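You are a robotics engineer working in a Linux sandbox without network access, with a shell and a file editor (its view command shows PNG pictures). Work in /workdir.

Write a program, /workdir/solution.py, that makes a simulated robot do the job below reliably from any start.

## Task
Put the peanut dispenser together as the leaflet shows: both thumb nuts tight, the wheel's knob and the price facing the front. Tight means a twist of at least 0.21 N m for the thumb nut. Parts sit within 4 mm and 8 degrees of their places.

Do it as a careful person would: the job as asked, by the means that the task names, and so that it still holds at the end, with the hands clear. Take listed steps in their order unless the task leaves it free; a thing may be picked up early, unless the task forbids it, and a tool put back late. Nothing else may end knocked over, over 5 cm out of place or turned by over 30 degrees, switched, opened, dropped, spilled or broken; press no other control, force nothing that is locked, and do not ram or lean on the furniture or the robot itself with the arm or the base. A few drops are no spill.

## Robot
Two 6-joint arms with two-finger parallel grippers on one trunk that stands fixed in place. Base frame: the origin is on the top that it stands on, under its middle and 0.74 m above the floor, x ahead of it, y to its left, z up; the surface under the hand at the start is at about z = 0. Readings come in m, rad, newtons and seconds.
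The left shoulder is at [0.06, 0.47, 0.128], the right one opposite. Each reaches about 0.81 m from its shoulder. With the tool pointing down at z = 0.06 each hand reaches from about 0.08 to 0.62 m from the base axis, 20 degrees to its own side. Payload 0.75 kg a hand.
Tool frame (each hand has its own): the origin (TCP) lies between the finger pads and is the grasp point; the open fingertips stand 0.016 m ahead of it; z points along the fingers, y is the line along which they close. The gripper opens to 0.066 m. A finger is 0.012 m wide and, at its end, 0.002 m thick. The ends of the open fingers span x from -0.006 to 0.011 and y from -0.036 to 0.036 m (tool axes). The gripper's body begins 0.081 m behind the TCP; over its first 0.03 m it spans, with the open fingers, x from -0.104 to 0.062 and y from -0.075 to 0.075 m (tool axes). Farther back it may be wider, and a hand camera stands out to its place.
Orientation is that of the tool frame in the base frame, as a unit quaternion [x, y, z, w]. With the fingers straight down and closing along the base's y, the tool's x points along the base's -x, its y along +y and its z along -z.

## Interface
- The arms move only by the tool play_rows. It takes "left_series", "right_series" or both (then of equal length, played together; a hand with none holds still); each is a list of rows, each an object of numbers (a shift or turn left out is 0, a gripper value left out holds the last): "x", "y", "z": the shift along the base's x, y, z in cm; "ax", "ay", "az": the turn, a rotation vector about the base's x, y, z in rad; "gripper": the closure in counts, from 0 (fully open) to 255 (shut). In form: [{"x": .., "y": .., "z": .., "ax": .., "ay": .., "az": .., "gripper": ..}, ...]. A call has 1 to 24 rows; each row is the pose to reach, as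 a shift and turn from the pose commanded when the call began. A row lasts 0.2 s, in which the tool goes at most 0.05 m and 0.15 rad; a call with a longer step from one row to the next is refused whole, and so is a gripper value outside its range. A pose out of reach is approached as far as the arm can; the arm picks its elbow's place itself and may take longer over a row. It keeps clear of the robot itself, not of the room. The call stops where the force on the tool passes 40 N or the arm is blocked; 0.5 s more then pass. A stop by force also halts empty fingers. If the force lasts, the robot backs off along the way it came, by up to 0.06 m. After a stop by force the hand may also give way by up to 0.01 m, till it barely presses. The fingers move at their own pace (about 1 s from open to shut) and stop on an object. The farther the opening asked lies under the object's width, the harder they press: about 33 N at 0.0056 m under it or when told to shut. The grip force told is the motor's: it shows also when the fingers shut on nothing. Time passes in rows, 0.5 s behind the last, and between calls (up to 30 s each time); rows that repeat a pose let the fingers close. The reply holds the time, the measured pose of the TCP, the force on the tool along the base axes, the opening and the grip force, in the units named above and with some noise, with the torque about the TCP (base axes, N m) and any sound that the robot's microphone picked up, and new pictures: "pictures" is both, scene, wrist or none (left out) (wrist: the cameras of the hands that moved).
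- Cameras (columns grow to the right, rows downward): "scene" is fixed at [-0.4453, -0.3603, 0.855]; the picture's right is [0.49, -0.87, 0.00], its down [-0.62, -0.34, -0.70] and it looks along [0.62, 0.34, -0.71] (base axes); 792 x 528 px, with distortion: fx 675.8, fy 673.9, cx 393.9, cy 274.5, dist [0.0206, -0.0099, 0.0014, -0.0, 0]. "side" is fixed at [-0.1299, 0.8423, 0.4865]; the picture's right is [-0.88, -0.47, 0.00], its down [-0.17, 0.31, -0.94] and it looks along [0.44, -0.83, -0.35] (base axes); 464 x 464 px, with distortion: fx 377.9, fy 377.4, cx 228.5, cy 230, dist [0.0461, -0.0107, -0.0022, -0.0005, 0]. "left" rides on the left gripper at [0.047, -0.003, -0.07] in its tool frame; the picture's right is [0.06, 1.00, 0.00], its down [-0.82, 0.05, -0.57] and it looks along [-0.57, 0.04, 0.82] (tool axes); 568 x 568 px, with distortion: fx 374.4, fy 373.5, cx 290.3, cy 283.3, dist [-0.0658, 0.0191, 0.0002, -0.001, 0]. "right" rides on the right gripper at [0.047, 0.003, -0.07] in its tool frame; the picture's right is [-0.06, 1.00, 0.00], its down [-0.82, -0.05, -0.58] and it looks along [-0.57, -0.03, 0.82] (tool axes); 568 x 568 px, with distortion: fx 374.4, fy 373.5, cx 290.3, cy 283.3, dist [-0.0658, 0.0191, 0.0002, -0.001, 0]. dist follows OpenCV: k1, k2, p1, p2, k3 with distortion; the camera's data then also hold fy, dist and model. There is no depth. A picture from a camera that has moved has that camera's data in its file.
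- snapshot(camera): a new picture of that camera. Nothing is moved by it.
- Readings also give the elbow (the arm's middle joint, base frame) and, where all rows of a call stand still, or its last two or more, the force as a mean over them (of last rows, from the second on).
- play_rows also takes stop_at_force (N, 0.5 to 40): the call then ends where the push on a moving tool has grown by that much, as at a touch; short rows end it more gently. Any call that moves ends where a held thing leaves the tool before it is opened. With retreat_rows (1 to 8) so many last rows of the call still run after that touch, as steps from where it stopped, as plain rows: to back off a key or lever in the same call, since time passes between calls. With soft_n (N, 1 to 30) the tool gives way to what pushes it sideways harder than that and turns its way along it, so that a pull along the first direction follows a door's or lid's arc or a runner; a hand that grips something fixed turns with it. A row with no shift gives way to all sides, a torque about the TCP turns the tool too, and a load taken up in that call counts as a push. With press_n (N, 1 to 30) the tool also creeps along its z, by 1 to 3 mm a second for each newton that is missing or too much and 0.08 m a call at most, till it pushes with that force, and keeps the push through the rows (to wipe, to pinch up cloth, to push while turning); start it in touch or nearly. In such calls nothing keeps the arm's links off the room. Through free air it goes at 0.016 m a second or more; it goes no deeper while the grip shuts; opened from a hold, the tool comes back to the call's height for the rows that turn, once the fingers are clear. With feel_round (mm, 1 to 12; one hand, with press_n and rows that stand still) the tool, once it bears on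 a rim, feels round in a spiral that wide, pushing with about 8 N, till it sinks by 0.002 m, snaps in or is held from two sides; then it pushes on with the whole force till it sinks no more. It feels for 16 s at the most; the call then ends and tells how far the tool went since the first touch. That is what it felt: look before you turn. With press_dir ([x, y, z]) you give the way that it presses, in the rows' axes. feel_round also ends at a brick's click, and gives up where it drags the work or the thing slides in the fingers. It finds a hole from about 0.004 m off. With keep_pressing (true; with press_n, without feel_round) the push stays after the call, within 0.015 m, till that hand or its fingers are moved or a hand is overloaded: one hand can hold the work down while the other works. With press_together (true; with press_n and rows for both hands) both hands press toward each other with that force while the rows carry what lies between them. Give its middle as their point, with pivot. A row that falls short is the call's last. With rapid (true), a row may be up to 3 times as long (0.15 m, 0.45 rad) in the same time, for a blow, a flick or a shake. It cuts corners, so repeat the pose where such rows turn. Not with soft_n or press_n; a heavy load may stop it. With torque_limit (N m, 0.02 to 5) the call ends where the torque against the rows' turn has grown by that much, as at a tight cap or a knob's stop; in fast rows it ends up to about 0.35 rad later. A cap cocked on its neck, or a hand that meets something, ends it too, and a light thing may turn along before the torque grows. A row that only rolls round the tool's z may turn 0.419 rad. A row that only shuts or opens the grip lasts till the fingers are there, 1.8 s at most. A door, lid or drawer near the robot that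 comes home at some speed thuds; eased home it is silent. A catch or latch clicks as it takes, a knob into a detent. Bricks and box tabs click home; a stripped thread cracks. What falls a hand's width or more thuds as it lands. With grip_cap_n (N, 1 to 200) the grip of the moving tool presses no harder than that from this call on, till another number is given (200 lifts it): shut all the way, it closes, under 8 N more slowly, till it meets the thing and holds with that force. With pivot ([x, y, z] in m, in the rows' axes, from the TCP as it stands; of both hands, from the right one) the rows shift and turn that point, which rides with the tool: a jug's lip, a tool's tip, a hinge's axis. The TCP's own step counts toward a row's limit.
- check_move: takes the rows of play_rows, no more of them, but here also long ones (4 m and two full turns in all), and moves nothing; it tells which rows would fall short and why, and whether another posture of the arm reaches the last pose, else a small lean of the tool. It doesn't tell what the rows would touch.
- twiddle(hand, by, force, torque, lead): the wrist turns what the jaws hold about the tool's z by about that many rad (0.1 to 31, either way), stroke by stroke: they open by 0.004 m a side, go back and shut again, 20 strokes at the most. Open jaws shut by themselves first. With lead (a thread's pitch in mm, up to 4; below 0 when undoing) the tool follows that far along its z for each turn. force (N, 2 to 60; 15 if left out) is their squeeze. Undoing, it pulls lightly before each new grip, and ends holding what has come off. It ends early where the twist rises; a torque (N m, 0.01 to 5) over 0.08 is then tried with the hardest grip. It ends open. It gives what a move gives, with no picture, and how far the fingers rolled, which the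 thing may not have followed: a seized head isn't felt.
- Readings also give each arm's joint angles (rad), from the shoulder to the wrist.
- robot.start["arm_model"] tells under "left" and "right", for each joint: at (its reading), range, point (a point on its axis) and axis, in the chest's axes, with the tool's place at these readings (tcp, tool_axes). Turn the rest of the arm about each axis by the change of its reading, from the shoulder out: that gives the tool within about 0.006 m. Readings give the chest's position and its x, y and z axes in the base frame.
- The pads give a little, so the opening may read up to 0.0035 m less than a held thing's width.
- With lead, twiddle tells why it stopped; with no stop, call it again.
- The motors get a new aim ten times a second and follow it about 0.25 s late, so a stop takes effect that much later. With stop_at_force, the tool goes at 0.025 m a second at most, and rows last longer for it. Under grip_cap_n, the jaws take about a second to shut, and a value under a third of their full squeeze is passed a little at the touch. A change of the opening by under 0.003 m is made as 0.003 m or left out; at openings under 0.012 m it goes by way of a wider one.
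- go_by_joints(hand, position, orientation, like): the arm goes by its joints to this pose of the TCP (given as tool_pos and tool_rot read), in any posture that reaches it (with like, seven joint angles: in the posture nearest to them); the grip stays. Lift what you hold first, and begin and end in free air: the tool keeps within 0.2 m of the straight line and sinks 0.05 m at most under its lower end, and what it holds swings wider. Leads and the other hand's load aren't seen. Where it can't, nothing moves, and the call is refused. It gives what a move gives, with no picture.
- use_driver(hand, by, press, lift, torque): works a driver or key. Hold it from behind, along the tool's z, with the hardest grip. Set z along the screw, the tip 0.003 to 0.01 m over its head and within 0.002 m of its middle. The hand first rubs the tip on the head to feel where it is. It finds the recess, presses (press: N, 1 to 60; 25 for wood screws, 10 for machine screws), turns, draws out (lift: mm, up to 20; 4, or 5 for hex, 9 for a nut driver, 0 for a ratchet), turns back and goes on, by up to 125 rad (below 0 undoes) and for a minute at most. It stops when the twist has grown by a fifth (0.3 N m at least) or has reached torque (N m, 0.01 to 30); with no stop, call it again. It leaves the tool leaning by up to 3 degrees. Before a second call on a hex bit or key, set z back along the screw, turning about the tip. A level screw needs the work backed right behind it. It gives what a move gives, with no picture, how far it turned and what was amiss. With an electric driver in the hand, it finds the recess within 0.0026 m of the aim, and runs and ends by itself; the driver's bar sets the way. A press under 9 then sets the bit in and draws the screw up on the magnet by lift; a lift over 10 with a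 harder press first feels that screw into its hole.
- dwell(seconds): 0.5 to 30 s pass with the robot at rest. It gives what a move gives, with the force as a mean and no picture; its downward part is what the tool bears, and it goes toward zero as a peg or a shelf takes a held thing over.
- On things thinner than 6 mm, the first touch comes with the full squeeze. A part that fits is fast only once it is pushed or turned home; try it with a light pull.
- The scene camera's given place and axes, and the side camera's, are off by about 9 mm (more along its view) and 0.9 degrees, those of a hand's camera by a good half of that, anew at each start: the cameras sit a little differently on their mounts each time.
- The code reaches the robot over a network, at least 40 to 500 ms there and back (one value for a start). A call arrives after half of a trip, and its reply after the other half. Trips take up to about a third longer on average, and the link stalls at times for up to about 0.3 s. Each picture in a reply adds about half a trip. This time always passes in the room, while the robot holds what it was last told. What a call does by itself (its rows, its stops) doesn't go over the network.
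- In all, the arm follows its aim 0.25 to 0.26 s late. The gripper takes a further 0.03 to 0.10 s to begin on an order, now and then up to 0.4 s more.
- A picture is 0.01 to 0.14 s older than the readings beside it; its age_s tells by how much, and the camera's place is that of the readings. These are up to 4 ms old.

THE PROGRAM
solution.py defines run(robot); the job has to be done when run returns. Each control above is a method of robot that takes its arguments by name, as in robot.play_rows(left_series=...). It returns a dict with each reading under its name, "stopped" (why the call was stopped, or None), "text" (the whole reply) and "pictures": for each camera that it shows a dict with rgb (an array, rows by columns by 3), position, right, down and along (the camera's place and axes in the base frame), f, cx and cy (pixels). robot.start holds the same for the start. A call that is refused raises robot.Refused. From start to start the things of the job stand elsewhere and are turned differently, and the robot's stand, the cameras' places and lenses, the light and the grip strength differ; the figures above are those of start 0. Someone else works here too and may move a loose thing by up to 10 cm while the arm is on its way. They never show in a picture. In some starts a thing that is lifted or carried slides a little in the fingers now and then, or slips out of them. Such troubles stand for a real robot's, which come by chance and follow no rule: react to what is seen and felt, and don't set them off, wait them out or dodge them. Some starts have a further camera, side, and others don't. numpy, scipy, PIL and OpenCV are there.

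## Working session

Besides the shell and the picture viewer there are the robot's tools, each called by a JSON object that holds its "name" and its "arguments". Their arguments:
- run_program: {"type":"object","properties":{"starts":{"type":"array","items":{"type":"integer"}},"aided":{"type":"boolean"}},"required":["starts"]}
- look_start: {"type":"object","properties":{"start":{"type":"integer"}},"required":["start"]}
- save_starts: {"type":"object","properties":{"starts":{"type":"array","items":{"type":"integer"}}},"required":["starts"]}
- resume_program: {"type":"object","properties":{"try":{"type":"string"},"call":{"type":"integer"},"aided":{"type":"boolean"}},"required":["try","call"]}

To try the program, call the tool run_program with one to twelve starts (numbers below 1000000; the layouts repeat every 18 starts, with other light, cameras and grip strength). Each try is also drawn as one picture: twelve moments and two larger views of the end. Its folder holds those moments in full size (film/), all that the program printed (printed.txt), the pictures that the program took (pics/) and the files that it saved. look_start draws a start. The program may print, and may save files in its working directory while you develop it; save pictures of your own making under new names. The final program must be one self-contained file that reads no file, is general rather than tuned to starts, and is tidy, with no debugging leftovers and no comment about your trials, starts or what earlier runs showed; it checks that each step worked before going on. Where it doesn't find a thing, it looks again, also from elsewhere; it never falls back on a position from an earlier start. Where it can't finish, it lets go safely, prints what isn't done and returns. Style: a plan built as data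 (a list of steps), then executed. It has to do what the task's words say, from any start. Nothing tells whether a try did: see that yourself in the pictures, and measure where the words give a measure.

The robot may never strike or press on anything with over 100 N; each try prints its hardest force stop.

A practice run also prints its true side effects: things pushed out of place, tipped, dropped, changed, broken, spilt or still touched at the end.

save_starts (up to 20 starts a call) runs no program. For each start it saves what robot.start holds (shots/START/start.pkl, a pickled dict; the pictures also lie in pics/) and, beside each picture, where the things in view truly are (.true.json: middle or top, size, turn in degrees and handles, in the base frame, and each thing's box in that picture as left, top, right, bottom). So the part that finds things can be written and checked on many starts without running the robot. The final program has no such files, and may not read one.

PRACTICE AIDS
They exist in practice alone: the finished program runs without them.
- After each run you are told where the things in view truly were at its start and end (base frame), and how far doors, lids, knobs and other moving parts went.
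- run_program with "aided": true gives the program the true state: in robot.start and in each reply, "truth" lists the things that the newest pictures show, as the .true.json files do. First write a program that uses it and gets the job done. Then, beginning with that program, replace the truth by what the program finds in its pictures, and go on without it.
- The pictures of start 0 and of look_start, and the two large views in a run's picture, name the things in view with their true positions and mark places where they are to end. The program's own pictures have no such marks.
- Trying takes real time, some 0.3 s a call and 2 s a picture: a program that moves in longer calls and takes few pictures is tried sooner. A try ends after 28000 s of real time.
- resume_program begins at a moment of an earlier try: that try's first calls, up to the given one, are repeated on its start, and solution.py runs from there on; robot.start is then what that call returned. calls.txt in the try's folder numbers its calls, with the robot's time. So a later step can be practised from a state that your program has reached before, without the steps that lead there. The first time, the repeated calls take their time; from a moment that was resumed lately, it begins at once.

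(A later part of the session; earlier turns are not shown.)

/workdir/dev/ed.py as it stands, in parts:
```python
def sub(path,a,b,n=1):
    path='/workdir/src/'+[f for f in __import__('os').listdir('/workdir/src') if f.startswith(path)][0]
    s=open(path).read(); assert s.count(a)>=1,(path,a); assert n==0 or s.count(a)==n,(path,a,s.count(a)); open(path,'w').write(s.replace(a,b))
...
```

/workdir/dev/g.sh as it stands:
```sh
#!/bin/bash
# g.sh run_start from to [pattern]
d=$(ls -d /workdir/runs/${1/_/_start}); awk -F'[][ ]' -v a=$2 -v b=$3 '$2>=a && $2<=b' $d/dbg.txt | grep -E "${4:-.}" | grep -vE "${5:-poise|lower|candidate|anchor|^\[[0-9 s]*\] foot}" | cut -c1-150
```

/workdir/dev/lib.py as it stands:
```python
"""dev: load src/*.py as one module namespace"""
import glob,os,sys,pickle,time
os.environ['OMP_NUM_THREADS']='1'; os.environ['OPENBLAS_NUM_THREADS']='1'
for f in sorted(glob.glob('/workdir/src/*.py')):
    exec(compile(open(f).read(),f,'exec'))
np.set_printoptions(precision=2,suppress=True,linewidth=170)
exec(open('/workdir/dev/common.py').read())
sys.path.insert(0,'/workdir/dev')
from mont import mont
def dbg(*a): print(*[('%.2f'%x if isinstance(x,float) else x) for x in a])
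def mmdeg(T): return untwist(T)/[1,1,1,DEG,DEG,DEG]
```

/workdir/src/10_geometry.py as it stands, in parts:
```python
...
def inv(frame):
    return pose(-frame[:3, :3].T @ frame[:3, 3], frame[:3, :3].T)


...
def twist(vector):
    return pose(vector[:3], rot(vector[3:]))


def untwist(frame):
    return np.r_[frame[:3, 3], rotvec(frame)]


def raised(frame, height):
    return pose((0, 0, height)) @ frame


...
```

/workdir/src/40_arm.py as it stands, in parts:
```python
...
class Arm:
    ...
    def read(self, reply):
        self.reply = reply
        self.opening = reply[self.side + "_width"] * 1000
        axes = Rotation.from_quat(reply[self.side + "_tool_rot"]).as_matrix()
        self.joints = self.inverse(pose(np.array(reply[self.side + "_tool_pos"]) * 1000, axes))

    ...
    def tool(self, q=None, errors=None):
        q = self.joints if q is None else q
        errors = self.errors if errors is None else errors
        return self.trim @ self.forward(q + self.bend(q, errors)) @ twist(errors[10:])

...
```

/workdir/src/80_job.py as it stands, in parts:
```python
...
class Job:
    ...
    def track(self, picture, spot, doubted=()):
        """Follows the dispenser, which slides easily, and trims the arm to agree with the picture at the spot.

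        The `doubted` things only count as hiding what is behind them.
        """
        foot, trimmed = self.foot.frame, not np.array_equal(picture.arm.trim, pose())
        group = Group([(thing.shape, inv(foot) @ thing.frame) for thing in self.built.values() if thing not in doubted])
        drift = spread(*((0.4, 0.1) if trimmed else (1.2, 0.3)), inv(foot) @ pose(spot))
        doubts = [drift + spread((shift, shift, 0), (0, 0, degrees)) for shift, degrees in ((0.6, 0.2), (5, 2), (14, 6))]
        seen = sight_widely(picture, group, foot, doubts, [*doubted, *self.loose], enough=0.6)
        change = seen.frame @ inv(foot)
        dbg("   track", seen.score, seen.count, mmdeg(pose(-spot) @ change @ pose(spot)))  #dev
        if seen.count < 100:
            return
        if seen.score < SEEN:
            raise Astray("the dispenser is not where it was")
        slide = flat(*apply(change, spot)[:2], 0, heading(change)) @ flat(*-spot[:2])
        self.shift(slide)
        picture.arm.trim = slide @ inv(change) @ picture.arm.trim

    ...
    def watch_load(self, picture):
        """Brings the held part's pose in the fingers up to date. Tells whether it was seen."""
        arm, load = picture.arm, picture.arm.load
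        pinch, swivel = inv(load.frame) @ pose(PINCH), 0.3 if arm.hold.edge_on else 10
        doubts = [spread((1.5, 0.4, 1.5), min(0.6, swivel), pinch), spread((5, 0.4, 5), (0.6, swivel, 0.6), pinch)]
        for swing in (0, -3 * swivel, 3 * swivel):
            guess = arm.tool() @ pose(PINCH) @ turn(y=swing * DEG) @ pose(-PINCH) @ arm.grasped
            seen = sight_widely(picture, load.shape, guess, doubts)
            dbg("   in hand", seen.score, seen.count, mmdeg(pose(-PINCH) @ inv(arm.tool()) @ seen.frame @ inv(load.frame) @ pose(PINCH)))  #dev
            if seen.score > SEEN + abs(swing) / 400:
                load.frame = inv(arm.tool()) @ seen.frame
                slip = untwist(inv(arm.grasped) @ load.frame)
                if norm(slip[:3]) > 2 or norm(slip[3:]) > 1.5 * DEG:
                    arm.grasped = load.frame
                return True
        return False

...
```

```bash
cd /workdir && cat src/60_world.py src/65_finder.py
```

```text
# ---------------------------------------------------------------- the bench and the ways across it

STEADY_ELBOW = 1.45
TAKING, PARTING = 26, 12
HOVER, FAR = 65, 40
LOW, HIGH = 120, 270
AXLE = box([0], (-28, 28), [17.2])


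@dataclass(eq=False)
class Thing:
    kind: str
    frame: np.ndarray

    @property
    def shape(self):
        return SHAPES[self.kind]

    @property
    def cloud(self):
        return apply(self.frame, self.shape.cloud)


@dataclass
class Grasp:
    """How an arm holds a part at some place. `grip` is the tool's pose in the part's frame."""
    arm: Arm
    hold: Hold
    tilt: float
    grip: np.ndarray
    cost: float


@lru_cache(maxsize=None)
def grips(kind, righting):
    """Each hold, heading and tilt in which the hand's body clears the part, with the tool's pose in its frame."""
    found = []
    for hold in RIGHTING_HOLDS.get(kind, ()) if righting else HOLDS[kind]:
        body = hand_spheres(hold.width)[FINGERS:]
        for bearing, tilt in product(hold.headings, hold.tilts):
            grip = turn(z=bearing * DEG) @ pose(hold.point) @ DOWN @ turn(y=tilt * DEG) @ pose(-PINCH)
            if (SHAPES[kind].distance(apply(grip, body[:, :3])) - body[:, 3]).min() > 4.5:
                found.append((hold, bearing, tilt, grip))
    return found


def rests(kind):
    """The poses in which a thing may be found: on the drying board if it is kept there, upright, or tipped over."""
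    on_board = [flat(z=ON_THE_BOARD[kind])] if kind in ON_THE_BOARD else []
    turns = [turn(x * DEG, y * DEG) for x, y in TIPPED.get(kind, ())]
    corners = [apply(t, SHAPES[kind].hull.points) for t in turns]
    return on_board + [pose()] + [pose(-c.min(0) - np.ptp(c, axis=0) * (0.5, 0.5, 0)) @ t for t, c in zip(turns, corners)]


def tipped(frame):
    return lean(frame) > 0.5


def approach(frame, grip):
    """The direction from which the hand comes: from above, or along its fingers if the part has tipped over."""
    return -(frame @ grip)[:3, 2] if tipped(frame) else UP


def carried(arm):
    return Thing(arm.load.kind, arm.tool() @ arm.load.frame)


def misfit(thing, seat):
    """How far the thing's middle is beside its place in the seat, and how far any of it is too high."""
    local, shape = inv(seat) @ thing.frame, thing.shape
    marks = AXLE if thing.kind == "wheel" else shape.cloud
    return norm((apply(local, shape.middle) - shape.middle)[:2]), (apply(local, marks) - marks)[:, 2].max()


def best_pair(picks, places):
    """The cost of the best way from one place to another, and its grasps at both ends."""
    pairs = [(picks[sort].cost + places[sort].cost, picks[sort], places[sort]) for sort in picks if sort in places]
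    return min(pairs, key=lambda pair: pair[0], default=(np.inf, None, None))


class Bench:
    """Where the things are, and which poses and ways keep clear of them.

    Up to the `ceiling` things may stand that have not been seen, so that space counts as cramped.
    """

    def __init__(self, arms):
        self.arms, self.ceiling = arms, 0
        self.things = [Thing("mast", pose())]
        self.things += [Thing(kind, flat(*arm.shoulder[:2])) for arm in arms for kind in ("arm base", "arm's berth")]

    def gaps(self, spheres, ignore=(), table=True):
        """How far each sphere is from the table and the things on it, up to FAR."""
        shape, spheres = spheres.shape[:-1], spheres.reshape(-1, 4)
        heights = spheres[:, 2] - spheres[:, 3] if table else np.full(len(spheres), np.inf)
        least = np.minimum(heights, (heights - self.ceiling).clip(6, FAR))
        for thing in self.things:
            if thing not in ignore:
                local = apply(inv(thing.frame), spheres[:, :3])
                near = norm(local - local.clip(thing.shape.low, thing.shape.high), axis=1) - spheres[:, 3] < least
                if near.any():
                    least[near] = np.minimum(least[near], thing.shape.distance(local[near]) - spheres[near, 3])
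        return least.reshape(shape)

    def room(self, arm, frames, opening, load=None):
        """The least gap that the arm and its load leave at each of these tool poses."""
        spheres = np.array([arm.spheres(frame, opening) for frame in frames])
        if load is not None:
            carried = np.array([apply(frame, load.cloud) for frame in frames])
            spheres = np.concatenate([spheres, np.pad(carried, ((0, 0), (0, 0), (0, 1)), constant_values=5)], axis=1)
        return self.gaps(spheres).min(1)

    def clearance(self, arm, frame, opening, way=UP, ignore=()):
        """The least gaps that the fingertips and the rest of the arm leave on their way to this tool pose."""
        gaps = self.gaps(np.array([arm.spheres(pose(way * z) @ frame, opening) for z in (0, 20, 40, HOVER)]), ignore)
        return gaps[:, :TIPS].min(), gaps[:, TIPS:].min()

    def route(self, arm, goal):
        """Joint angles that lead the arm to the joint angles `goal` on a short way that keeps well clear of all."""
        def room(joints):
            return self.room(arm, [arm.tool(q) for q in joints], arm.opening, arm.load)

        def length(steps):
            return norm(steps * (450, 450, 350, 150, 200, 60), axis=-1)

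        def cost(a, b):
            joints = np.linspace(a, b, 2 + int(length(b - a) / 15))
            gaps = room(joints)
            least = np.min([gap - 2 + 0.1 * length(joints - end) for end, gap in ends], axis=0).clip(max=5)
            return np.inf if (gaps < least).any() else length(b - a) * (1 + np.mean((4 - gaps / 8).clip(0) ** 3))

        def detours(q, guesses):
            frame = arm.tool(q)
            inward = (arm.shoulder - frame[:3, 3]) * (1, 1, 0)
            shifts = [inward / norm(inward) * back + UP * up for back in (0, 70, 180) for up in (0, 30, 70, 130, 240)]
            shifts += [-frame[:3, 2] * back for back in (40, 100)]
            shifted = [arm.joints_for(pose(s) @ frame) for s in shifts[1:] if arm.ease(pose(s) @ frame) > 0]
            swung = [q - SHOULDER * lift for lift in (0.12, 0.3, 0.55)]
            swung += list(RANDOM.normal(q - SHOULDER * 0.3, 0.2, (guesses, 6)))
            legs = [(cost(q, aim), aim) for aim in [q] + shifted + list(np.clip(swung, LOWEST, HIGHEST))]
            return [leg for leg in legs if leg[0] < np.inf]

        ends = list(zip((arm.joints, goal), room([arm.joints, goal])))
        for guesses in (0, 50) if ends[1][1] > 0 else ():
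            pairs = product(detours(arm.joints, guesses), detours(goal, guesses))
            best, way = np.inf, None
            for bound, a, b in sorted(((p + q + length(b - a), a, b) for (p, a), (q, b) in pairs), key=lambda w: w[0]):
                if bound >= best:
                    break
                total = bound - length(b - a) + cost(a, b)
                if total < best:
                    best, way = total, [a, b, goal]
            if way:
                dbg("   route", best, ends[0][1], ends[1][1], min(room(np.linspace(a, b, 20)).min() for a, b in zip([arm.joints] + way, way)))  #dev
                return way
        raise Trouble(f"the {arm.side} arm has no clear way")

    def travel(self, arm, goal):
        """Takes the arm to the joint angles, after the other one has got out of the way."""
        for other in self.arms:
            if other is not arm:
                self.park(other)
        self.go(arm, goal)

    def park(self, arm):
        if not arm.parked:
            self.go(arm, PARKED)

    def go(self, arm, goal):
        arm.trim = pose()
        way = [arm.joints] + self.route(arm, goal)
        for before, aim in zip(way, way[1:]):
            if norm(aim - before) > 1e-3:
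                arm.sweep(aim)

    def withdraw(self, arm, heights=(10, 25, HOVER)):
        """Lifts the hand straight up from its work, as far as the arm can and as there is room overhead."""
        def room(frame):
            return self.gaps(arm.spheres(frame, arm.opening)[TIPS:]).min()

        for frame in [raised(arm.tool(), height) for height in heights]:
            if arm.ease(frame) > -0.03 and room(frame) > min(4, room(arm.tool()) - 1):
                arm.glide(frame, PINCH)

    def widen(self, arm):
        """Opens the fingers as far as there is room."""
        openings = np.arange(OPEN, arm.opening + 2, -5)
        if len(openings):
            arm.grip(max(openings, key=lambda opening: min(6, *self.room(arm, [arm.tool()], opening))))

    def viewpoint(self, arm, spot, distance, slant, side):
        """Joint angles at which the camera sees the spot past the fingers, if there are any.

        The line of sight should lean by `slant` degrees, and run `side` degrees off the arm's own way.
        """
        outward = np.arctan2(*(spot - arm.shoulder)[1::-1])
        sight = arm.stated_mount[:3, 3] + distance * np.array([-np.sin(22 * DEG), 0, np.cos(22 * DEG)])
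        choices = sorted(product(range(-165, 166, 15), range(-20, 61, 5)),
                         key=lambda c: abs(c[0] - side) + 3 * abs(c[1] - slant))
        for bearing, leaning in choices:
            frame = flat(*spot, outward + bearing * DEG) @ DOWN @ turn(y=(22 - leaning) * DEG) @ pose(-sight)
            if arm.ease(frame) > 0.03 and self.room(arm, [frame], OPEN)[0] > 25:
                return arm.joints_for(frame)
        return None

    def view(self, arm, spot, distance, slant=0, side=0, ceiling=LOW):
        """A list with a picture of the spot, or an empty one if the arm cannot get a view of it."""
        self.ceiling = ceiling
        try:
            joints = self.viewpoint(arm, np.array(spot, float), distance, slant, side)
            if joints is None:
                return []
            self.travel(arm, joints)
        finally:
            self.ceiling = 0
        arm.grip(OPEN)
        return [arm.look()]

    def grasps(self, thing, frame, lift=HOVER, spare=TAKING, care=0.4, sorts=None, ignore=()):
        """The best grasp of each sort on the thing at this pose; those of one sort differ only by its symmetry.

        The fingers open `spare` wider than the thing. A stretched arm is unsteady, which counts by `care`.
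        """
        found = {}
        for arm, (hold, bearing, tilt, grip) in product(self.arms, grips(thing.kind, tipped(thing.frame))):
            sort, tool = (arm, hold, tilt, bearing % (360 // SYMMETRY.get(thing.kind, 1))), frame @ grip
            slant, way = lean(tool @ DOWN) / DEG, approach(frame, grip)
            if slant > 62 or sorts is not None and sort not in sorts:
                continue
            ease = min(arm.ease(pose(shift) @ tool) for shift in (0 * UP, lift * UP, lift * way))
            if ease <= 0:
                continue
            stretch = max(0, STEADY_ELBOW - arm.joints_for(raised(tool, lift / 3))[2])
            cost = hold.cost + slant / 80 + 4 * max(0, 0.15 - ease) + care * stretch * (1 + 2 * stretch)
            if sort not in found or cost < found[sort].cost:
                tips, rest = self.clearance(arm, tool, hold.width + spare, way, [thing, *ignore])
                cost += max(0, 1 - tips / 7) + max(0, 1.5 - rest / 12) ** 2
                if tips > 0.5 and rest > 3 and (sort not in found or cost < found[sort].cost):
                    found[sort] = Grasp(arm, hold, tilt, grip, cost)
        return found

    def free_places(self, kind, near, ignore=(), rest=pose()):
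        """Poses in which a thing of this kind could rest clear of all others, those next to `near` first."""
        size = norm(apply(rest, SHAPES[kind].cloud)[:, :2], axis=1).max()
        spots = sorted(box(range(80, 441, 30), range(-330, 331, 30), [0]), key=lambda spot: norm((spot - near)[:2]))
        yaws = np.arange(0, 360 / (1 if tipped(rest) else SYMMETRY.get(kind, 1)), 45) * DEG
        for spot in spots:
            if self.gaps(np.array([[*spot[:2], z, size] for z in (0, 50, 100)]), ignore, table=False).min() > 15:
                yield from (flat(*spot, yaw) @ rest for yaw in yaws)

    def stopover(self, thing, picks, places):
        """The best free place to put the thing down on its way: the whole cost, the first two grasps, the pose."""
        best, ideal = (np.inf, None, None, None), sum(min(g.cost for g in end.values()) for end in (picks, places))
        sorts = {sort for end in (picks, places) for sort in sorted(end, key=lambda s: end[s].cost)[:12]}
        for frame in islice(self.free_places(thing.kind, (140, 0, 0), [thing]), 240):
            there = self.grasps(thing, frame, sorts=sorts)
            cost, pick, put = best_pair(picks, there)
            cost += best_pair(there, places)[0]
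            if cost < best[0]:
                best = cost, pick, put, frame
            if cost < ideal + 0.8:
                break
        return best

    def moves(self, thing, step, seat, may_stop):
        """Ways to start the thing toward its seat: the cost, the thing, the first two grasps, and a stopover or None."""
        if tipped(thing.frame):
            cost, pick, put, frame = self.righting(thing)
            yield cost + 5, thing, pick, put, frame
            return
        picks = self.grasps(thing, thing.frame)
        places = self.grasps(thing, seat, step.depth + 25, PARTING, care=2)
        places = {sort: grasp for sort, grasp in places.items() if grasp.tilt >= 0 or not step.blind}
        hides_seat = step.blind and norm((thing.frame - seat)[:3, 3]) < 100
        cost, pick, place = best_pair(picks, {} if hides_seat else places)
        yield cost, thing, pick, place, None
        if may_stop and picks and places and cost > 1:
            cost, pick, place, frame = self.stopover(thing, picks, places)
            yield cost + (1.5 if thing.kind == "plate" else 0.4), thing, pick, place, frame

    def righting(self, thing):
        """Two grasps and a free place that bring a tipped thing upright, or to where it can be turned further."""
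        picks = self.grasps(thing, thing.frame)
        for rest in sorted(rests(thing.kind), key=lean) if picks else ():
            options = []
            sorts = {sort for sort, pick in picks.items() if abs(abs(pick.tilt) - lean(rest) / DEG) < 60}
            places = self.free_places(thing.kind, thing.frame[:3, 3], [thing], rest)
            for frame in islice(places, 0, 500, 3) if sorts and lean(rest) < lean(thing.frame) + 0.2 else ():
                cost, pick, put = best_pair(picks, self.grasps(thing, frame, sorts=sorts))
                if tipped(rest) and cost < np.inf:
                    onward, most = self.grasps(thing, frame).values(), max(50, lean(rest) / DEG - 40)
                    cost += min((grasp.cost for grasp in onward if abs(grasp.tilt) < most), default=np.inf)
                if cost < np.inf:
                    options.append((cost, pick, put, frame))
                if len(options) == 30:
                    break
            if options:
                return min(options, key=lambda option: option[0])
        return np.inf, None, None, None

    def resting_place(self, arm):
        """The nearest free place where the arm can stand what it holds upright, or else the place it came from."""
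        kind = arm.load.kind
        for place in self.free_places(kind, arm.tool()[:3, 3]):
            for yaw in np.arange(0, 2 * np.pi, 2 * np.pi / SYMMETRY.get(kind, 1)):
                tool = place @ flat(yaw=yaw) @ inv(arm.load.frame)
                if min(arm.ease(tool), arm.ease(raised(tool, HOVER))) > 0.1:
                    tips, others = self.clearance(arm, tool, arm.hold.width + TAKING)
                    if tips > -3 and others > 5:
                        return tool @ arm.load.frame
        return arm.origin

    def way_to(self, thing, loose):
        """Which of the loose things keeps the hand off this one, and a grasp and a free place to move it by."""
        for other in sorted(loose, key=lambda other: norm((other.frame - thing.frame)[:2, 3]))[1:4]:
            if self.grasps(thing, thing.frame, ignore=[other]) and not tipped(other.frame):
                picks = self.grasps(other, other.frame)
                places = (frame for frame in self.free_places(other.kind, other.frame[:3, 3], [other])
                          if norm((frame - thing.frame)[:2, 3]) > 170)
                for frame in islice(places, 120 if picks else 0):
                    cost, pick, put = best_pair(picks, self.grasps(other, frame, sorts=picks))
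                    if cost < 2 * min(grasp.cost for grasp in picks.values()) + 0.6:
                        return other, pick, put, frame
        raise Trouble(f"no hand can get at the {thing.kind}")

# ---------------------------------------------------------------- finding things

# How each kind shows from above: as patches of colour, each a box in the thing's own frame.
PATCHES = {
    "foot": [("green", box((-100, 100), (-70, 70), (0, 14)))],
    "board": [("brown", box((-100, 100), (-62, 62), (0, 6)))],
    "bridge": [("black", box((-85, 85), (-17, 17), (0, 8)))],
    "plate": [("yellow", box((-30, 30), (-4, 4), (0, 36)))],
    "case": [("brown", box((-100, 100), (-24, 24), (0, 131)))],
    "leaflet": [("not wood", box((-210, 210), (-92, 92), (0, 10))), ("dark", box((75, 175), (-85, -57), (0, 45)))],
    "lid": [("red or dark", box((-61, 61), (-29, 29), (7, 11)))],
    "housing": [("red or dark", box((-28, 28), (-28, 28), (0, 48)))],
    "dish": [("pale", box((-50, 50), (-29, 29), (0, 18)))],
    "spout": [("pale", box((-28, 28), (-28, 28), (10, 42)))],
    "hopper": [("not wood", box((-60, 60), (-28, 28), (40, 90)))],
    "wheel": [("not wood", box((-17, 17), (-48, 24), (10, 24))), ("black", box((-13, 13), (-50, -37), (10, 24)))],
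    "cup": [("not wood", box((-20, 20), (-20, 20), (0, 40)))],
    "nut": [("yellow", box((-13, 13), (-13, 13), (0, 15)))],
}
LOOKALIKE_TURN = {"foot": 180, "board": 180, "housing": 90}
RESTING, ASKEW, UNCALIBRATED = ((4, 4, 1.5), (0.5, 0.5, 5)), ((6, 6, 6), (6, 6, 10)), ((8, 8, 15), (3, 3, 4))
ALL = []  #dev
CELL = 4
GRID = np.stack(np.meshgrid(np.arange(-100, 800, CELL), np.arange(-700, 700, CELL), [0.0]), -1)[:, :, 0]


def colours(picture):
    """Masks of the colours that things have, judged against the wood of the table."""
    red, light, blue = np.log(cv2.GaussianBlur(picture.rgb, (0, 0), 1) + np.float32(4)).transpose(2, 0, 1)
    red, blue = red - light, blue - light
    wood = (abs(red - blue - 0.5) < 0.27) & (light > 4.5) & (picture.blocked == 0)
    red, blue, light = (value - np.median(value[wood]) if wood.any() else value for value in (red, blue, light))
    yellow = blue + 0.9 * red < -0.22
    wood = (blue - red < 0.12) & (light > -0.6) & ~yellow
    return {"wood": wood, "not wood": ~wood, "yellow": yellow, "dark": light < -0.7,
            "green": (red < -0.27) & (light < -0.3),
            "brown": (light < -0.5) & (red > -0.2) | (red - blue > 0.3),
            "black": (light < -0.7) & (abs(red + 0.1) < 0.17),
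            "red or dark": (red > 0.55) | (light < -0.8) & (red > -0.2),
            "pale": (blue - red > 0.12) & (red > -0.27) & (light > -1)}


def chart(colour, height, pictures, known):
    """A map from above of where the pictures show the colour at this height: 1 if all do, 0 if none does."""
    hits, seen = 0.027, 0.05
    for picture in pictures:
        to_camera, covered = inv(picture.frame), picture.blocked.copy()
        for thing in known:
            for solid in thing.shape.solids:
                picture.cover(covered, apply(to_camera @ thing.frame, solid))
        local = apply(to_camera, GRID + (0, 0, height))
        pixels = picture.project(local).astype(np.float32)
        weight = cv2.remap(1 - covered, pixels, None, cv2.INTER_NEAREST) * (400 / norm(local, axis=2)) ** 2
        picture.masks = picture.masks or colours(picture)
        hits = hits + weight * cv2.remap(picture.masks[colour].view(np.uint8), pixels, None, cv2.INTER_NEAREST)
        seen = seen + weight
    return ((hits / seen) ** 2).astype(np.float32)


def pattern(corners):
    """A filter that answers to a patch with these corners and a clear rim round it."""
    half = int(abs(corners[:, :2]).max() / CELL) + 5
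    patch = np.zeros((2 * half + 1, 2 * half + 1), np.uint8)
    cv2.fillConvexPoly(patch, cv2.convexHull(((corners[:, :2] / CELL + half) * 16).astype(np.int32)), 1, shift=4)
    rim = cv2.dilate(patch, np.ones((7, 7), np.uint8)) - patch
    return (patch / patch.sum() - rim / rim.sum()).astype(np.float32)


def candidates(kind, rest, pictures, known, count=4):
    """Places on the table where the kind's patches match best, when it lies in the pose `rest`."""
    period = 2 * np.pi / SYMMETRY.get(kind, 1) if lean(rest) < 0.1 else 2 * np.pi
    angles = np.arange(0, period, min(0.2, 18 / norm(SHAPES[kind].high - SHAPES[kind].low)))
    scores = 0
    patches = [(colour, apply(rest, corners)) for colour, corners in PATCHES[kind]]
    if tipped(rest):
        patches = [(patches[0][0], apply(rest, SHAPES[kind].cloud) * (0.95, 0.95, 0.7))]
    for colour, corners in patches:
        seen = chart(colour, corners[:, 2].max() - 1, pictures, known)
        scores += np.array([cv2.filter2D(seen, -1, pattern(apply(flat(yaw=angle), corners))) for angle in angles])
    scores /= len(patches)
    wood = cv2.erode((chart("wood", 0, pictures, []) > 0.6).view(np.uint8), np.ones((5, 5), np.uint8))
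    table = cv2.fillConvexPoly(np.zeros_like(wood), cv2.convexHull(cv2.findNonZero(wood)), 1) if wood.any() else 0
    best = scores.max(0) * np.where(table, 1, 0.7)
    for _ in range(count):
        row, column = np.unravel_index(best.argmax(), best.shape)
        yield float(best[row, column]), flat(*GRID[row, column], angles[scores[:, row, column].argmax()])
        best[norm(GRID - GRID[row, column], axis=2) < 35] = -1


def sight(picture, shape, frame, doubt, known=()):
    """Fits a shape near a pose in the base frame; the result is in the base frame too."""
    camera = picture.frame
    screens = [(thing.shape, inv(camera) @ thing.frame) for thing in known if norm((thing.frame - frame)[:2, 3]) < 350]
    found = fit(picture, shape, inv(camera) @ frame, doubt, screens)
    found.frame = camera @ found.frame
    return found


def sight_widely(picture, shape, frame, doubts, known=(), enough=0.88):
    """Fits within the first doubt; a fit within a later, wider one counts only if it is clearly better.

    A wide fit is made twice, since the ends of a long thing only show once its sides are found.
    """
    best = sight(picture, shape, frame, doubts[0], known)
    for doubt in doubts[1:]:
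        guess = frame
        for _ in range(2):
            if best.score < enough:
                seen = sight(picture, shape, sight(picture, shape, guess, doubt, known).frame, doubts[0], known)
                guess, best = seen.frame, seen if seen.score > best.score + 0.07 else best
    return best


def best_views(pictures, shape, frame):
    """The pictures that show most of the shape at this pose, best first."""
    def worth(picture):
        local = apply(inv(picture.frame) @ frame, shape.cloud)
        return picture.shows(picture.project(local)).mean() ** 2 * 400 / norm(local.mean(0))
    return sorted((picture for picture in pictures if worth(picture) > 0.15), key=worth, reverse=True)


@dataclass
class Find:
    """A place for a thing. The `score` tells how well it fits there, the `evidence` how many edges that explains."""
    frame: np.ndarray = None
    score: float = 0.0
    evidence: float = 0.0


def finds(kind, pictures, known, rest, leeways):
    """Likely places for a thing of this kind that lies as in `rest`, give or take the leeways."""
    shape, top = SHAPES[kind], 0
    doubts = [spread(*leeway, inv(rest)) for leeway in leeways]
    for match, guess in candidates(kind, rest, pictures, known):
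        views = best_views(pictures, shape, guess @ rest)[:3]
        if not views or match < max(0.15, top - 0.35):
            continue
        starts = [guess @ flat(yaw=angle * DEG) for angle in {0, LOOKALIKE_TURN.get(kind, 0)}]
        if tipped(rest):
            tries = [sight(views[0], shape, guess @ flat(yaw=angle * DEG) @ rest, doubts[-1], known)
                     for angle in range(0, 360, 30)]
            starts = [level(seen.frame @ inv(rest)) for seen in sorted(tries, key=lambda seen: -seen.score)[:3]]
        for start in starts:
            fits = [sight_widely(view, shape, start @ rest, doubts, known, enough=0.7) for view in views]
            frame = min(fits, key=lambda f: sum(norm((f.frame - g.frame)[:3, 3]) for g in fits) - f.score).frame
            settled = level(frame @ inv(rest)) @ rest
            if ASKEW not in leeways or apply(frame - settled, shape.cloud)[:, 2].max() < 6:
                frame = settled
            discord = np.mean([norm(apply(f.frame - frame, shape.middle)) for f in fits])
            score = (match + 2 * np.mean([f.score for f in fits])) / 3 - np.clip(0.03 * (discord - 2), 0, 0.08)
            dbg("   candidate", kind, lean(rest) / DEG, match, guess[:2, 3], [round(f.score, 2) for f in fits], discord, score)  #dev
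            top = max(top, score)
            ALL.append(dict(frame=frame, score=score, match=match, rest=rest, discord=discord, fits=[(f.frame, f.score, f.count) for f in fits]))  #dev
            yield Find(frame, score, sum((f.score - 0.3) * f.count for f in fits))


def search(kind, pictures, known, rest=pose(), leeway=RESTING):
    """The best place for a thing of this kind that lies as in `rest`."""
    return max(finds(kind, pictures, known, rest, [leeway]), key=lambda find: find.score, default=Find())


def search_fallen(kind, pictures, known):
    """The best place for a thing that may lie any way up, or lean on something."""
    found = [find for rest in rests(kind) for find in finds(kind, pictures, known, rest, [RESTING, ASKEW])]
    return max(found, key=lambda find: find.evidence, default=Find())
```

```bash
cd /workdir && sed -n 288,302p src/80_job.py; cat src/30_vision.py src/70_calibration.py; cat dev/w_main.py dev/wrap.py dev/build.py; cat dev/t31.py
```

```text
        def goal(back=0):
            return pose(way * back) @ thing.frame @ grasp.grip

        arm, way, opening = grasp.arm, approach(thing.frame, grasp.grip), grasp.hold.width + TAKING
        arm.grip(min(opening, arm.opening))
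        self.bench.travel(arm, arm.joints_for(goal(HOVER)))
        arm.grip(opening)
        clear = min(HOVER, ((thing.cloud - apply(goal(), PINCH)) @ way).max() + 9)
        for _ in range(2):
            self.watch(arm, thing)
            if self.bench.clearance(arm, goal(), opening, way, [thing])[1] < 0:
                raise Trouble(f"the {thing.kind} lies too close to something for this grasp")
            arm.poise(goal(clear), PINCH, 0.8, 3, tries=8)
        if arm.lower(goal(4), PINCH, way, stride=6) > 3:
            raise Trouble(f"the fingers do not get round the {thing.kind}")
# ---------------------------------------------------------------- pictures and edge fitting

class Picture:
    """A picture of a hand camera, with its lens and the joint angles that it was taken at."""

    def __init__(self, data, arm):
        self.rgb, self.arm, self.joints = data["rgb"], arm, arm.joints
        self.call = data.get("call")  #dev
        self.focal, self.centre = np.array([data["f"], data["fy"]]), np.array([data["cx"], data["cy"]])
        self.dist = np.array(data["dist"], float)
        axes = Rotation.from_matrix(np.c_[data["right"], data["down"], data["along"]]).as_matrix()
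        self.stated = pose(np.array(data["position"]) * 1000, axes)
        self.tone = np.sqrt(self.rgb.astype(np.float32) + 10) * 16
        self.size = np.array(self.rgb.shape[1::-1])
        self.blocked = np.zeros(self.rgb.shape[:2], np.uint8)
        self.masks = None

    @property
    def frame(self):
        """The camera's pose in the base frame, by the arm's present calibration."""
        return self.arm.tool(self.joints) @ self.arm.mount

    @cached_property
    def yellowness(self):
        red, green, blue = np.log(self.rgb + np.float32(8)).transpose(2, 0, 1)
        return np.clip((np.minimum(red, green + 0.2) - blue - 0.55) / 0.3, 0, 1)

    def project(self, points):
        """Pixels of points that are given in the camera's frame."""
        xy = points[..., :2] / np.maximum(points[..., 2:], 1)
        r2, k = np.minimum((xy * xy).sum(-1, keepdims=True), 2.0), self.dist
        bent = xy * (1 + k[0] * r2 + k[1] * r2 * r2) + 2 * k[[2, 3]] * xy[..., :1] * xy[..., 1:]
        return (bent + k[[3, 2]] * (r2 + 2 * xy * xy)) * self.focal + self.centre

    def rays(self, pixels):
        """Directions in the camera's frame in which the pixels look."""
        lens = np.array([[self.focal[0], 0, self.centre[0]], [0, self.focal[1], self.centre[1]], [0, 0, 1]])
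        xy = cv2.undistortPoints(np.array(pixels, float).reshape(-1, 1, 2), lens, self.dist).reshape(-1, 2)
        return np.c_[xy, np.ones(len(xy))]

    def cover(self, mask, corners, margin=4):
        """Marks in the mask what a convex body, given in the camera's frame, covers."""
        def in_view(points):
            return norm(points[:, :2], axis=1) < 1.4 * points[:, 2]

        if not in_view(corners).all():
            a, b = np.triu_indices(len(corners), 1)
            corners = np.concatenate([corners[a] + (corners[b] - corners[a]) * s for s in np.linspace(0, 1, 25)])
            corners = corners[in_view(corners)]
        if len(corners):
            hull = cv2.convexHull(self.project(corners).round().astype(np.int32))
            cv2.fillConvexPoly(mask, hull, 1)
            cv2.polylines(mask, [hull], True, 1, 2 * margin + 1)

    def shows(self, pixels):
        index = np.clip(pixels, 0, self.size - 1).astype(int)
        within = ((pixels > 3) & (pixels < self.size - 4)).all(-1)
        return within & (self.blocked[index[..., 1], index[..., 0]] == 0)

    def steps(self, pixels, normals, reach, count, yellow):
        """Along each normal, the offsets and the strengths of the strongest steps in colour."""
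        def sample(image, along=0, across=0):
            shifted = spots + (along * normals + across * normals[:, ::-1] * (1, -1))[:, None]
            return cv2.remap(image, shifted.astype(np.float32), None, cv2.INTER_LINEAR, borderMode=cv2.BORDER_REPLICATE)

        offsets = np.arange(-reach - 1.5, reach + 1.6, 0.5)
        spots = pixels[:, None] + offsets[:, None] * normals[:, None]
        tones = sum(sample(self.tone, across=k) for k in range(-2, 3)) / 5
        slope = norm(tones[:, 4:] - tones[:, :-4] + tones[:, 3:-1] - tones[:, 1:-3], axis=2) / 3
        before, here, after = slope[:, :-2], slope[:, 1:-1], slope[:, 2:]
        strength = ((here >= before) & (here > after) & self.shows(spots[:, 3:-3])) * here ** 2 / (here ** 2 + 25)
        if yellow:
            strength *= abs(sample(self.yellowness, 3) - sample(self.yellowness, -3))[:, 3:-3]
        exact = offsets[3:-3] + 0.25 * (before - after) / np.minimum(before - 2 * here + after, -1e-6)
        best = np.argsort(-strength, axis=1)[:, :count]
        return np.take_along_axis(exact, best, 1), np.take_along_axis(strength, best, 1)


class Group:
    """Shapes at fixed poses to each other, fitted as one."""

    yellow = False

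    def __init__(self, members):
        self.members = members

    def edges(self, eye):
        found = []
        for shape, frame in self.members:
            points, tangents = shape.edges(apply(inv(frame), eye))
            points, tangents = apply(frame, points), tangents @ frame[:3, :3].T
            others = [member for member in self.members if member[1] is not frame]
            seen = ~hidden(points, eye, others, -0.8)
            found.append(np.c_[points, tangents][seen])
        found = np.concatenate(found)
        return found[:, :3], found[:, 3:]


def hidden(points, eye, screens, margin):
    result = np.zeros(len(points), bool)
    for shape, frame in screens:
        result |= shape.hides(apply(inv(frame), points), apply(inv(frame), eye), margin)
    return result


def outline(picture, shape, frame, screens=(), most=900):
    """A shape's visible edge points with their pixels and normals; poses are in the camera's frame."""
    points, tangents = shape.edges(inv(frame)[:3, 3])
    placed = apply(frame, points)
    pixels = picture.project(placed)
    ways = picture.project(placed + tangents @ frame[:3, :3].T) - pixels
    lengths = norm(ways, axis=1)
    index = np.flatnonzero(picture.shows(pixels) & (placed[:, 2] > 15) & (lengths * placed[:, 2] > 0.3 * picture.focal[0]))
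    index = index[~hidden(placed[index], np.zeros(3), screens, 0.8)]
    index = index[::1 + len(index) // most]
    return points[index], pixels[index], ways[index, ::-1] * (-1, 1) / lengths[index, None]


@dataclass
class Fit:
    frame: np.ndarray
    doubt: np.ndarray
    score: float = 0.0
    count: int = 0


def fit(picture, shape, guess, doubt, screens=()):
    """Moves a shape from a guessed pose in the camera's frame till its edges lie on the picture's.

    Many starts are drawn from the guess's covariance `doubt`, and the best one is polished. The
    score is the share of the visible edge points that meet a clear step in colour.
    """
    frame, prior = guess, np.linalg.inv(doubt)
    for width, starts, most in ((1.0, 64, 260), (0.1, 32, 320), (0.0, 1, 900)):
        points, pixels, normals = outline(picture, shape, frame, screens, most)
        if len(points) < 12:
            return Fit(guess, doubt)
        placed = apply(frame, points)
        pull = np.c_[normals, -(normals * placed[:, :2]).sum(1) / placed[:, 2]] * picture.focal[0] / placed[:, 2:]
        pull = pull @ frame[:3, :3]
        slopes = np.c_[pull, np.cross(points, pull)]
        squares = (slopes[:, :, None] * slopes[:, None]).reshape(-1, 36)
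        scatter = np.sqrt(((slopes @ doubt) * slopes).sum(1).mean() * width)
        reach = int(np.clip(2.5 * scatter, 4, 50))
        offsets, strengths = picture.steps(pixels, normals, reach, 6 if width else 3, shape.yellow)
        moves = RANDOM.multivariate_normal(np.zeros(6), doubt * width, starts, check_valid="ignore")
        moves[0] = 0
        moved = untwist(inv(guess) @ frame)
        for blur in np.geomspace(max(1.2, 0.4 * scatter), 0.8, 10):
            misses = offsets - (moves @ slopes.T)[..., None]
            votes = strengths * np.exp(-0.5 * (misses / blur) ** 2)
            total = votes.sum(2)
            weights = total / (total + 0.15) * min(1, 150 / len(points)) / blur ** 2
            certainty = (weights @ squares).reshape(-1, 6, 6) + prior
            drive = (weights * (votes * misses).sum(2) / (total + 1e-9)) @ slopes - (moves + moved) @ prior
            moves = moves + np.linalg.solve(certainty, drive[..., None])[..., 0]
        scores = votes.max(2).mean(1)
        best = np.argmax(scores - 0.004 * (((moves + moved) @ prior) * (moves + moved)).sum(1))
        frame = frame @ twist(moves[best])
    return Fit(frame, np.linalg.inv(certainty[best]), float(scores[best]), len(points))


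def fit_fingers(picture, guess, opening):
    """Finds the tool frame in a hand camera's frame from the dark outline of the open fingers."""
    fingers = Fingers(opening)
    points, pixels, normals = outline(picture, fingers, guess)
    cores = picture.project(apply(guess, np.sign(points[:, 1:2]) * (0, opening / 2 + 8, 0) + (5, 0, -10)))
    inward = normals * np.sign(((cores - pixels) * normals).sum(1))[:, None]
    dark = (cv2.GaussianBlur(picture.rgb.max(2), (0, 0), 1) < 75).astype(np.float32)
    shifts = box(np.arange(-18, 18.1, 1.5), np.arange(-18, 18.1, 1.5), np.arange(-18, 18.1, 2))
    spots = picture.project(apply(guess, points[::2]) + shifts[:, None])
    contrast = sum(np.sign(k) * cv2.remap(dark, (spots + k * inward[::2]).astype(np.float32), None, cv2.INTER_LINEAR)
                   for k in (-9, -4, 4, 9))
    guess = pose(shifts[contrast.mean(1).argmax()]) @ guess
    return fit(picture, fingers, guess, spread(2, 0.5))


# ---------------------------------------------------------------- calibration

class Calibration:
    """Learns the errors of both arms, and the place of the foot, from all the looks at the foot."""

    def __init__(self, arms, foot):
        self.arms, self.foot, self.views = arms, foot, []
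        self.sigma = np.r_[CALIBRATION_SIGMA, CALIBRATION_SIGMA, 60, 60, 0.3]
        self.first = np.r_[arms[0].errors, arms[1].errors, foot.frame[:2, 3], heading(foot.frame)]
        self.state = np.zeros(len(self.sigma))
        self.doubt = np.eye(len(self.sigma))

    def unpack(self, state):
        values = self.first + state * self.sigma
        return dict(zip(self.arms, values[:-3].reshape(2, -1))), flat(values[-3], values[-2], 0, values[-1])

    def expect(self, picture, state):
        """The foot's pose in the picture's camera frame."""
        errors, foot = self.unpack(state)
        return inv(picture.arm.tool(picture.joints, errors[picture.arm]) @ picture.arm.mount) @ foot

    def slopes(self, picture):
        back = inv(self.expect(picture, self.state))
        units = np.eye(len(self.state)) * 0.01
        return np.array([untwist(back @ self.expect(picture, self.state + unit)) for unit in units]).T / 0.01

    def add(self, picture, guess=None):
        """Fits the foot in the picture and learns from it. Tells whether it was seen well."""
        slopes = self.slopes(picture)
        if guess is None:
            guess, doubt = self.expect(picture, self.state), slopes @ self.doubt @ slopes.T * 2 + spread(1, 0.3)
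        else:
            doubt = spread(4, 1.5)
        found = fit(picture, self.foot.shape, guess, doubt)
        dbg("foot view", picture.arm.side, found.score, found.count, mmdeg(inv(guess) @ found.frame))  #dev
        if found.score < 0.5 or found.count < 300:
            return False
        self.views.append((picture, found.frame, np.linalg.inv(found.doubt + spread(0.3, 0.12)), slopes))
        for _ in range(4):
            certainty, drive = np.eye(len(self.state)), -self.state
            for view, seen, weight, slopes in self.views:
                miss = untwist(inv(self.expect(view, self.state)) @ seen)
                weight = weight / np.sqrt(1 + miss @ weight @ miss / 20)
                certainty, drive = certainty + slopes.T @ weight @ slopes, drive + slopes.T @ weight @ miss
            self.doubt = np.linalg.inv(certainty)
            self.state = self.state + self.doubt @ drive
        errors, self.foot.frame = self.unpack(self.state)
        for arm in self.arms:
            arm.errors = errors[arm]
        return True


RESUME=None
real_run=run
def run(robot):
    global PROXY, Job
    robot=PROXY=Proxy(robot)
    try:
        if RESUME:
            job=restore(robot,RESUME); job.survey=lambda:None; Job=lambda robot:job
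        real_run(robot)
        dbg('END','real %.0fs'%(time.time()-robot.t0),'cpu %.0fs'%time.process_time())
    except Exception as e:
        import traceback; dbg(traceback.format_exc()); print('CRASHED',repr(e))
    finally: robot.save()
import pickle,time
np.set_printoptions(precision=2,suppress=True,linewidth=170)
class Proxy:
    """logs every call"""
    def __init__(s,r): s.r=r; s.start=r.start; s.n=0; s.log=[(0,'start',{},s.strip(r.start))]; s.notes=[]; s.moves=[]; s.t0=time.time(); s.t=0; s.truth=r.start.get('truth'); s.ck=0
    def strip(s,rep):
        rep=dict(rep); rep['pictures']={k:{a:b for a,b in v.items() if a!='rgb'} for k,v in (rep.get('pictures') or {}).items()}; return rep
    def __getattr__(s,name):
        f=getattr(s.r,name)
        if not callable(f) or isinstance(f,type): return f
        def g(**kw):
            rep=f(**kw); s.n+=1; s.log.append((s.n,name,kw,s.strip(rep))); s.t=rep.get('time_s',s.t)
            for v in (rep.get('pictures') or {}).values(): v['call']=s.n
            if rep.get('truth'): s.truth=rep['truth']
            return rep
        return g
    def save(s): pickle.dump((s.log,s.notes),open('log.pkl','wb')); pickle.dump(s.moves,open('moves.pkl','wb'))
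PROXY=None
def dbg(*a):
    line='[%d %.0fs] '%(PROXY.n,PROXY.t)+' '.join(('%.2f'%x if isinstance(x,float) else str(x)) for x in a)
    open('dbg.txt','a').write(line+'\n')
def mmdeg(T): return untwist(T)/[1,1,1,DEG,DEG,DEG]
def note(tag,picture,items,*info):
    dbg(tag,*[i[0] for i in items[:1]],*info)
    PROXY.notes.append((tag,picture.call,picture.arm.side,None,[(k,inv(picture.frame)@f) for k,f in items],[round(x,2) for x in info if isinstance(x,float)]))
def checkpoint(job):
    r=PROXY; k=r.ck; r.ck+=1
    arms=[{kk:v for kk,v in a.__dict__.items() if kk not in('hold','robot','load')} for a in job.arms]
    for a in arms: a['reply']={kk:v for kk,v in a['reply'].items() if kk!='pictures'}
    st=dict(arms=arms,things=[(t.kind,t.frame) for t in job.bench.things],loose=[job.bench.things.index(t) for t in job.loose],built={n:job.bench.things.index(t) for n,t in job.built.items()},done=job.done,last_seen=job.last_seen)
    pickle.dump(st,open('ck%d.pkl'%k,'wb'))
    dbg('CHECKPOINT',k,job.pending[0].name if job.pending else 'end','call',r.n,'real %.0fs'%(time.time()-r.t0),'cpu %.0fs'%time.process_time()); r.save()
def restore(robot,path):
    st=pickle.load(open(path,'rb'))
    global Arm
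    real=Arm; Arm=lambda robot,side: object.__new__(real)
    init=Bench.__init__; Bench.__init__=lambda s,arms: s.__dict__.update(arms=arms,ceiling=0)
    job=Job(robot); Arm=real; Bench.__init__=init
    for a,d in zip(job.arms,st['arms']): a.trim=pose(); a.hold=a.load=None; a.__dict__.update(d); a.robot=robot; a.drag=np.zeros((2,6)) if np.shape(getattr(a,'drag',0))!=(2,6) else a.drag
    job.bench.things=[Thing(*t) for t in st['things']]; job.loose=[job.bench.things[i] for i in st['loose']]; job.built={n:job.bench.things[i] for n,i in st['built'].items()}; job.foot=job.built['foot']
    job.done=st.get('done',set(job.built)-{'foot'}); job.last_seen=st.get('last_seen',{})
    return job
def record(arm,before,batch): PROXY.moves.append((PROXY.n,arm.side,before,arm.aim.copy(),np.array(batch),arm.joints,arm.load.kind if arm.load else None,arm.reply[arm.side+'_contact_force']))
"""dev: python dev/build.py [wrapper.py]   (no wrapper: the final build, #dev lines dropped)"""
import glob,sys
src=''.join(open(f).read() for f in sorted(glob.glob('/workdir/src/*.py')))
if len(sys.argv)>1:
    src+='\n'+open('/workdir/dev/common.py').read()+'\n'+open('/workdir/dev/wrap.py').read()+'\n'+open(sys.argv[1]).read()
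else:
    src=''.join(l for l in src.splitlines(True) if not l.rstrip().endswith('#dev')).rstrip()+'\n'
compile(src,'solution.py','exec')
open('/workdir/solution.py','w').write(src); print(len(src.splitlines()),'lines')
exec(open('/workdir/dev/rs.py').read())
import re
for d in sorted(glob.glob('/workdir/runs/02[16]_start*'))[::2]:
    m=re.search(r'CHECKPOINT (\d+) plate call (\d+)',open(d+'/dbg.txt').read())
    if not m: continue
    job,log,notes=state(d,int(m.group(1)),int(m.group(2)))
    step=PLAN[-1]; thing=[t for t in job.loose if t.kind=='plate'][0]; b=job.bench; seat=job.seat(step)
    picks=b.grasps(thing,thing.frame); places=b.grasps(thing,seat,step.depth+25,PARTING,care=2)
    out=sorted((round(picks[s].cost+places[s].cost-2*s[1].cost,2),s[0].side[0],s[1].width,s[2],s[3]) for s in picks if s in places)
    print(d[-7:],thing.frame[:2,3],[o for o in out if o[2]==6][:2],'|',[o for o in out if o[2]==60][:6])
```

```bash
cd /workdir && cat > /tmp/e.py <<'EOF'
exec(open('dev/ed.py').read())
sub('65', "    found.frame = camera @ found.frame\n", "    found.frame = rigid(camera @ found.frame)\n")
sub('10', "def raised(frame, height):", '''def rigid(frame):
    """The pose without the rounding errors that pile up in long products."""
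    return twist(untwist(frame))


def raised(frame, height):''')
sub('80', "picture.arm.trim = slide @ inv(change) @ picture.arm.trim", "picture.arm.trim = rigid(slide @ inv(change) @ picture.arm.trim)")
sub('80', "load.frame = inv(arm.tool()) @ seen.frame", "load.frame = rigid(inv(arm.tool()) @ seen.frame)")
EOF
python /tmp/e.py && grep -n "wrap(\|blend(" src/*.py; python dev/build.py; cat dev/ed.py; cat dev/rs.py; dev/g.sh 026_72 0 99999 "CHECKPOINT|FETCH|ATTEMPT|TROUBLE" | tail -40
```

```text
src/10_geometry.py:100:def wrap(angle, period=2 * np.pi):
src/10_geometry.py:104:def blend(start, end, share):
2013 lines
def sub(path,a,b,n=1):
    path='/workdir/src/'+[f for f in __import__('os').listdir('/workdir/src') if f.startswith(path)][0]
    s=open(path).read(); assert s.count(a)>=1,(path,a); assert n==0 or s.count(a)==n,(path,a,s.count(a)); open(path,'w').write(s.replace(a,b))
def between(path,a,b,new):
    "replaces from the start of a up to (not including) b"
    path='/workdir/src/'+[f for f in __import__('os').listdir('/workdir/src') if f.startswith(path)][0]
    s=open(path).read(); assert s.count(a)==1,(a,s.count(a)); i=s.index(a); j=len(s) if b is None else s.index(b,i+1); open(path,'w').write(s[:i]+new+s[j:])
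# state(run, checkpoint, call) -> job with arms at that call
exec(open('/workdir/dev/lib.py').read())
exec(open('/workdir/dev/wrap.py').read().replace('def dbg','def _dbg').replace('def note','def _note'))
def note(*a): pass
def state(d,k,call,pics=False):
    log,notes=load_run(d) if pics else pickle.load(open(d+'/log.pkl','rb'))
    class R:
        Refused=KeyError
    robot=R(); robot.start=log[0][3]
    job=restore(robot,d+'/ck%d.pkl'%k)
    rep=[l for l in log if l[0]<=call and 'left_width' in l[3]][-1][3]
    for a in job.arms: a.read(rep); a.aim=a.joints.copy()
    return job,log,notes
[383 776s] ATTEMPT right nut [0. 0.] [-0.17  0.11 10.41] 1.91 q2 1.66
[391 786s] ATTEMPT right nut [ 0.25 -0.25] [ 0.21  1.97 13.54] 5.04 q2 1.68
[402 801s] ATTEMPT right nut [ 0.25 -0.25] [ 0.6  -0.22  8.85] 0.35 q2 1.67
[513 1058s] CHECKPOINT 5 spout call 513 real 1632s cpu 46s
[513 1058s] FETCH spout spout right tilt 10 [0.84] None
[541 1119s] ATTEMPT spout [0. 0.] [ 1.79 -1.27 19.14] -3.36 q2 1.57
[552 1134s] ATTEMPT spout [0. 0.] [-0.08  0.23  0.92] 0.42 q2 1.62
[561 1145s] CHECKPOINT 6 housing call 561 real 1766s cpu 50s
[561 1145s] FETCH housing housing right tilt 0 [0.22] None
[589 1197s] ATTEMPT housing [0. 0.] [-0.45  0.23  4.1 ] -0.40 q2 1.37
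[599 1210s] CHECKPOINT 7 wheel call 599 real 1865s cpu 53s
[599 1210s] FETCH wheel wheel right tilt 30 [0.8] None
[631 1272s] ATTEMPT wheel [0. 0.] [-0.32  0.46 30.91] -0.59 q2 1.62
[639 1282s] ATTEMPT wheel [0. 0.] [-1.06  0.23 15.63] 0.13 q2 1.66
[651 1298s] CHECKPOINT 8 hopper call 651 real 1986s cpu 58s
[651 1298s] FETCH hopper hopper right tilt 20 [0.63] None
[695 1383s] ATTEMPT hopper [0. 0.] [-0.89  1.25  4.29] -0.21 q2 1.40
[706 1397s] CHECKPOINT 9 lid call 706 real 2126s cpu 63s
[706 1397s] FETCH lid lid right tilt 50 [1.26, 1.47] None
[745 1480s] ATTEMPT lid [0. 0.] [-2.63  0.19  4.36] -0.14 q2 1.42
[757 1497s] CHECKPOINT 10 plate call 757 real 2269s cpu 69s
[757 1497s] FETCH plate plate left tilt 30 [1.53, 3.04] None
[792 1560s] ATTEMPT plate [0. 0.] [ 0.87 -0.16  4.87] 0.37 q2 1.77
[805 1577s] ATTEMPT plate [-0.25  0.  ] [-0.05 -0.37  5.96] 1.46 q2 1.77
[818 1594s] ATTEMPT plate [-0.25  0.5 ] [ 0.32 -0.05  5.56] 1.06 q2 1.77
[833 1614s] ATTEMPT plate [-0.5  0.5] [0.04 0.55 5.55] 1.05 q2 1.77
[850 1638s] ATTEMPT plate [-1.  0.] [ 0.23 -0.11  5.41] 0.91 q2 1.78
[862 1654s] ATTEMPT plate [-1.  0.] [-0.45 -0.36  5.74] 1.24 q2 1.78
[879 1677s] ATTEMPT plate [-1.    0.75] [-0.17  0.85  6.18] 1.68 q2 1.77
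[888 1689s] ATTEMPT plate [-1.25  0.  ] [-0.87 -0.38  6.37] 1.87 q2 1.78
[907 1715s] ATTEMPT plate [ 0.25 -1.5 ] [ 1.51 -0.49  5.89] 1.39 q2 1.77
[921 1734s] ATTEMPT plate [ 0.  -1.5] [ 0.37 -1.33  5.64] 1.14 q2 1.78
[941 1761s] ATTEMPT plate [-1.25  0.75] [-0.41  0.54  6.25] 1.75 q2 1.78
[952 1776s] ATTEMPT plate [1.   1.25] [ 1.81  2.17 11.29] 6.79 q2 1.76
[962 1790s] ATTEMPT plate [-1.5   0.75] [-1.18  1.72 10.33] 5.83 q2 1.78
[974 1806s] ATTEMPT plate [1.   1.25] [1.38 0.9  6.65] 2.15 q2 1.78
[980 1814s] ATTEMPT plate [-1.75  0.  ] [-0.93  0.34  7.7 ] 3.20 q2 1.79
[992 1831s] ATTEMPT plate [-1.  -1.5] [ 0.59 -1.09  7.2 ] 2.70 q2 1.78
[1001 1844s] ATTEMPT plate [-1.25 -1.25] [-0.4  -1.34  6.97] 2.47 q2 1.79
[1019 1872s] ATTEMPT plate [-1.75 -0.5 ] [-1.47 -1.86  4.65] 0.15 q2 1.77
```

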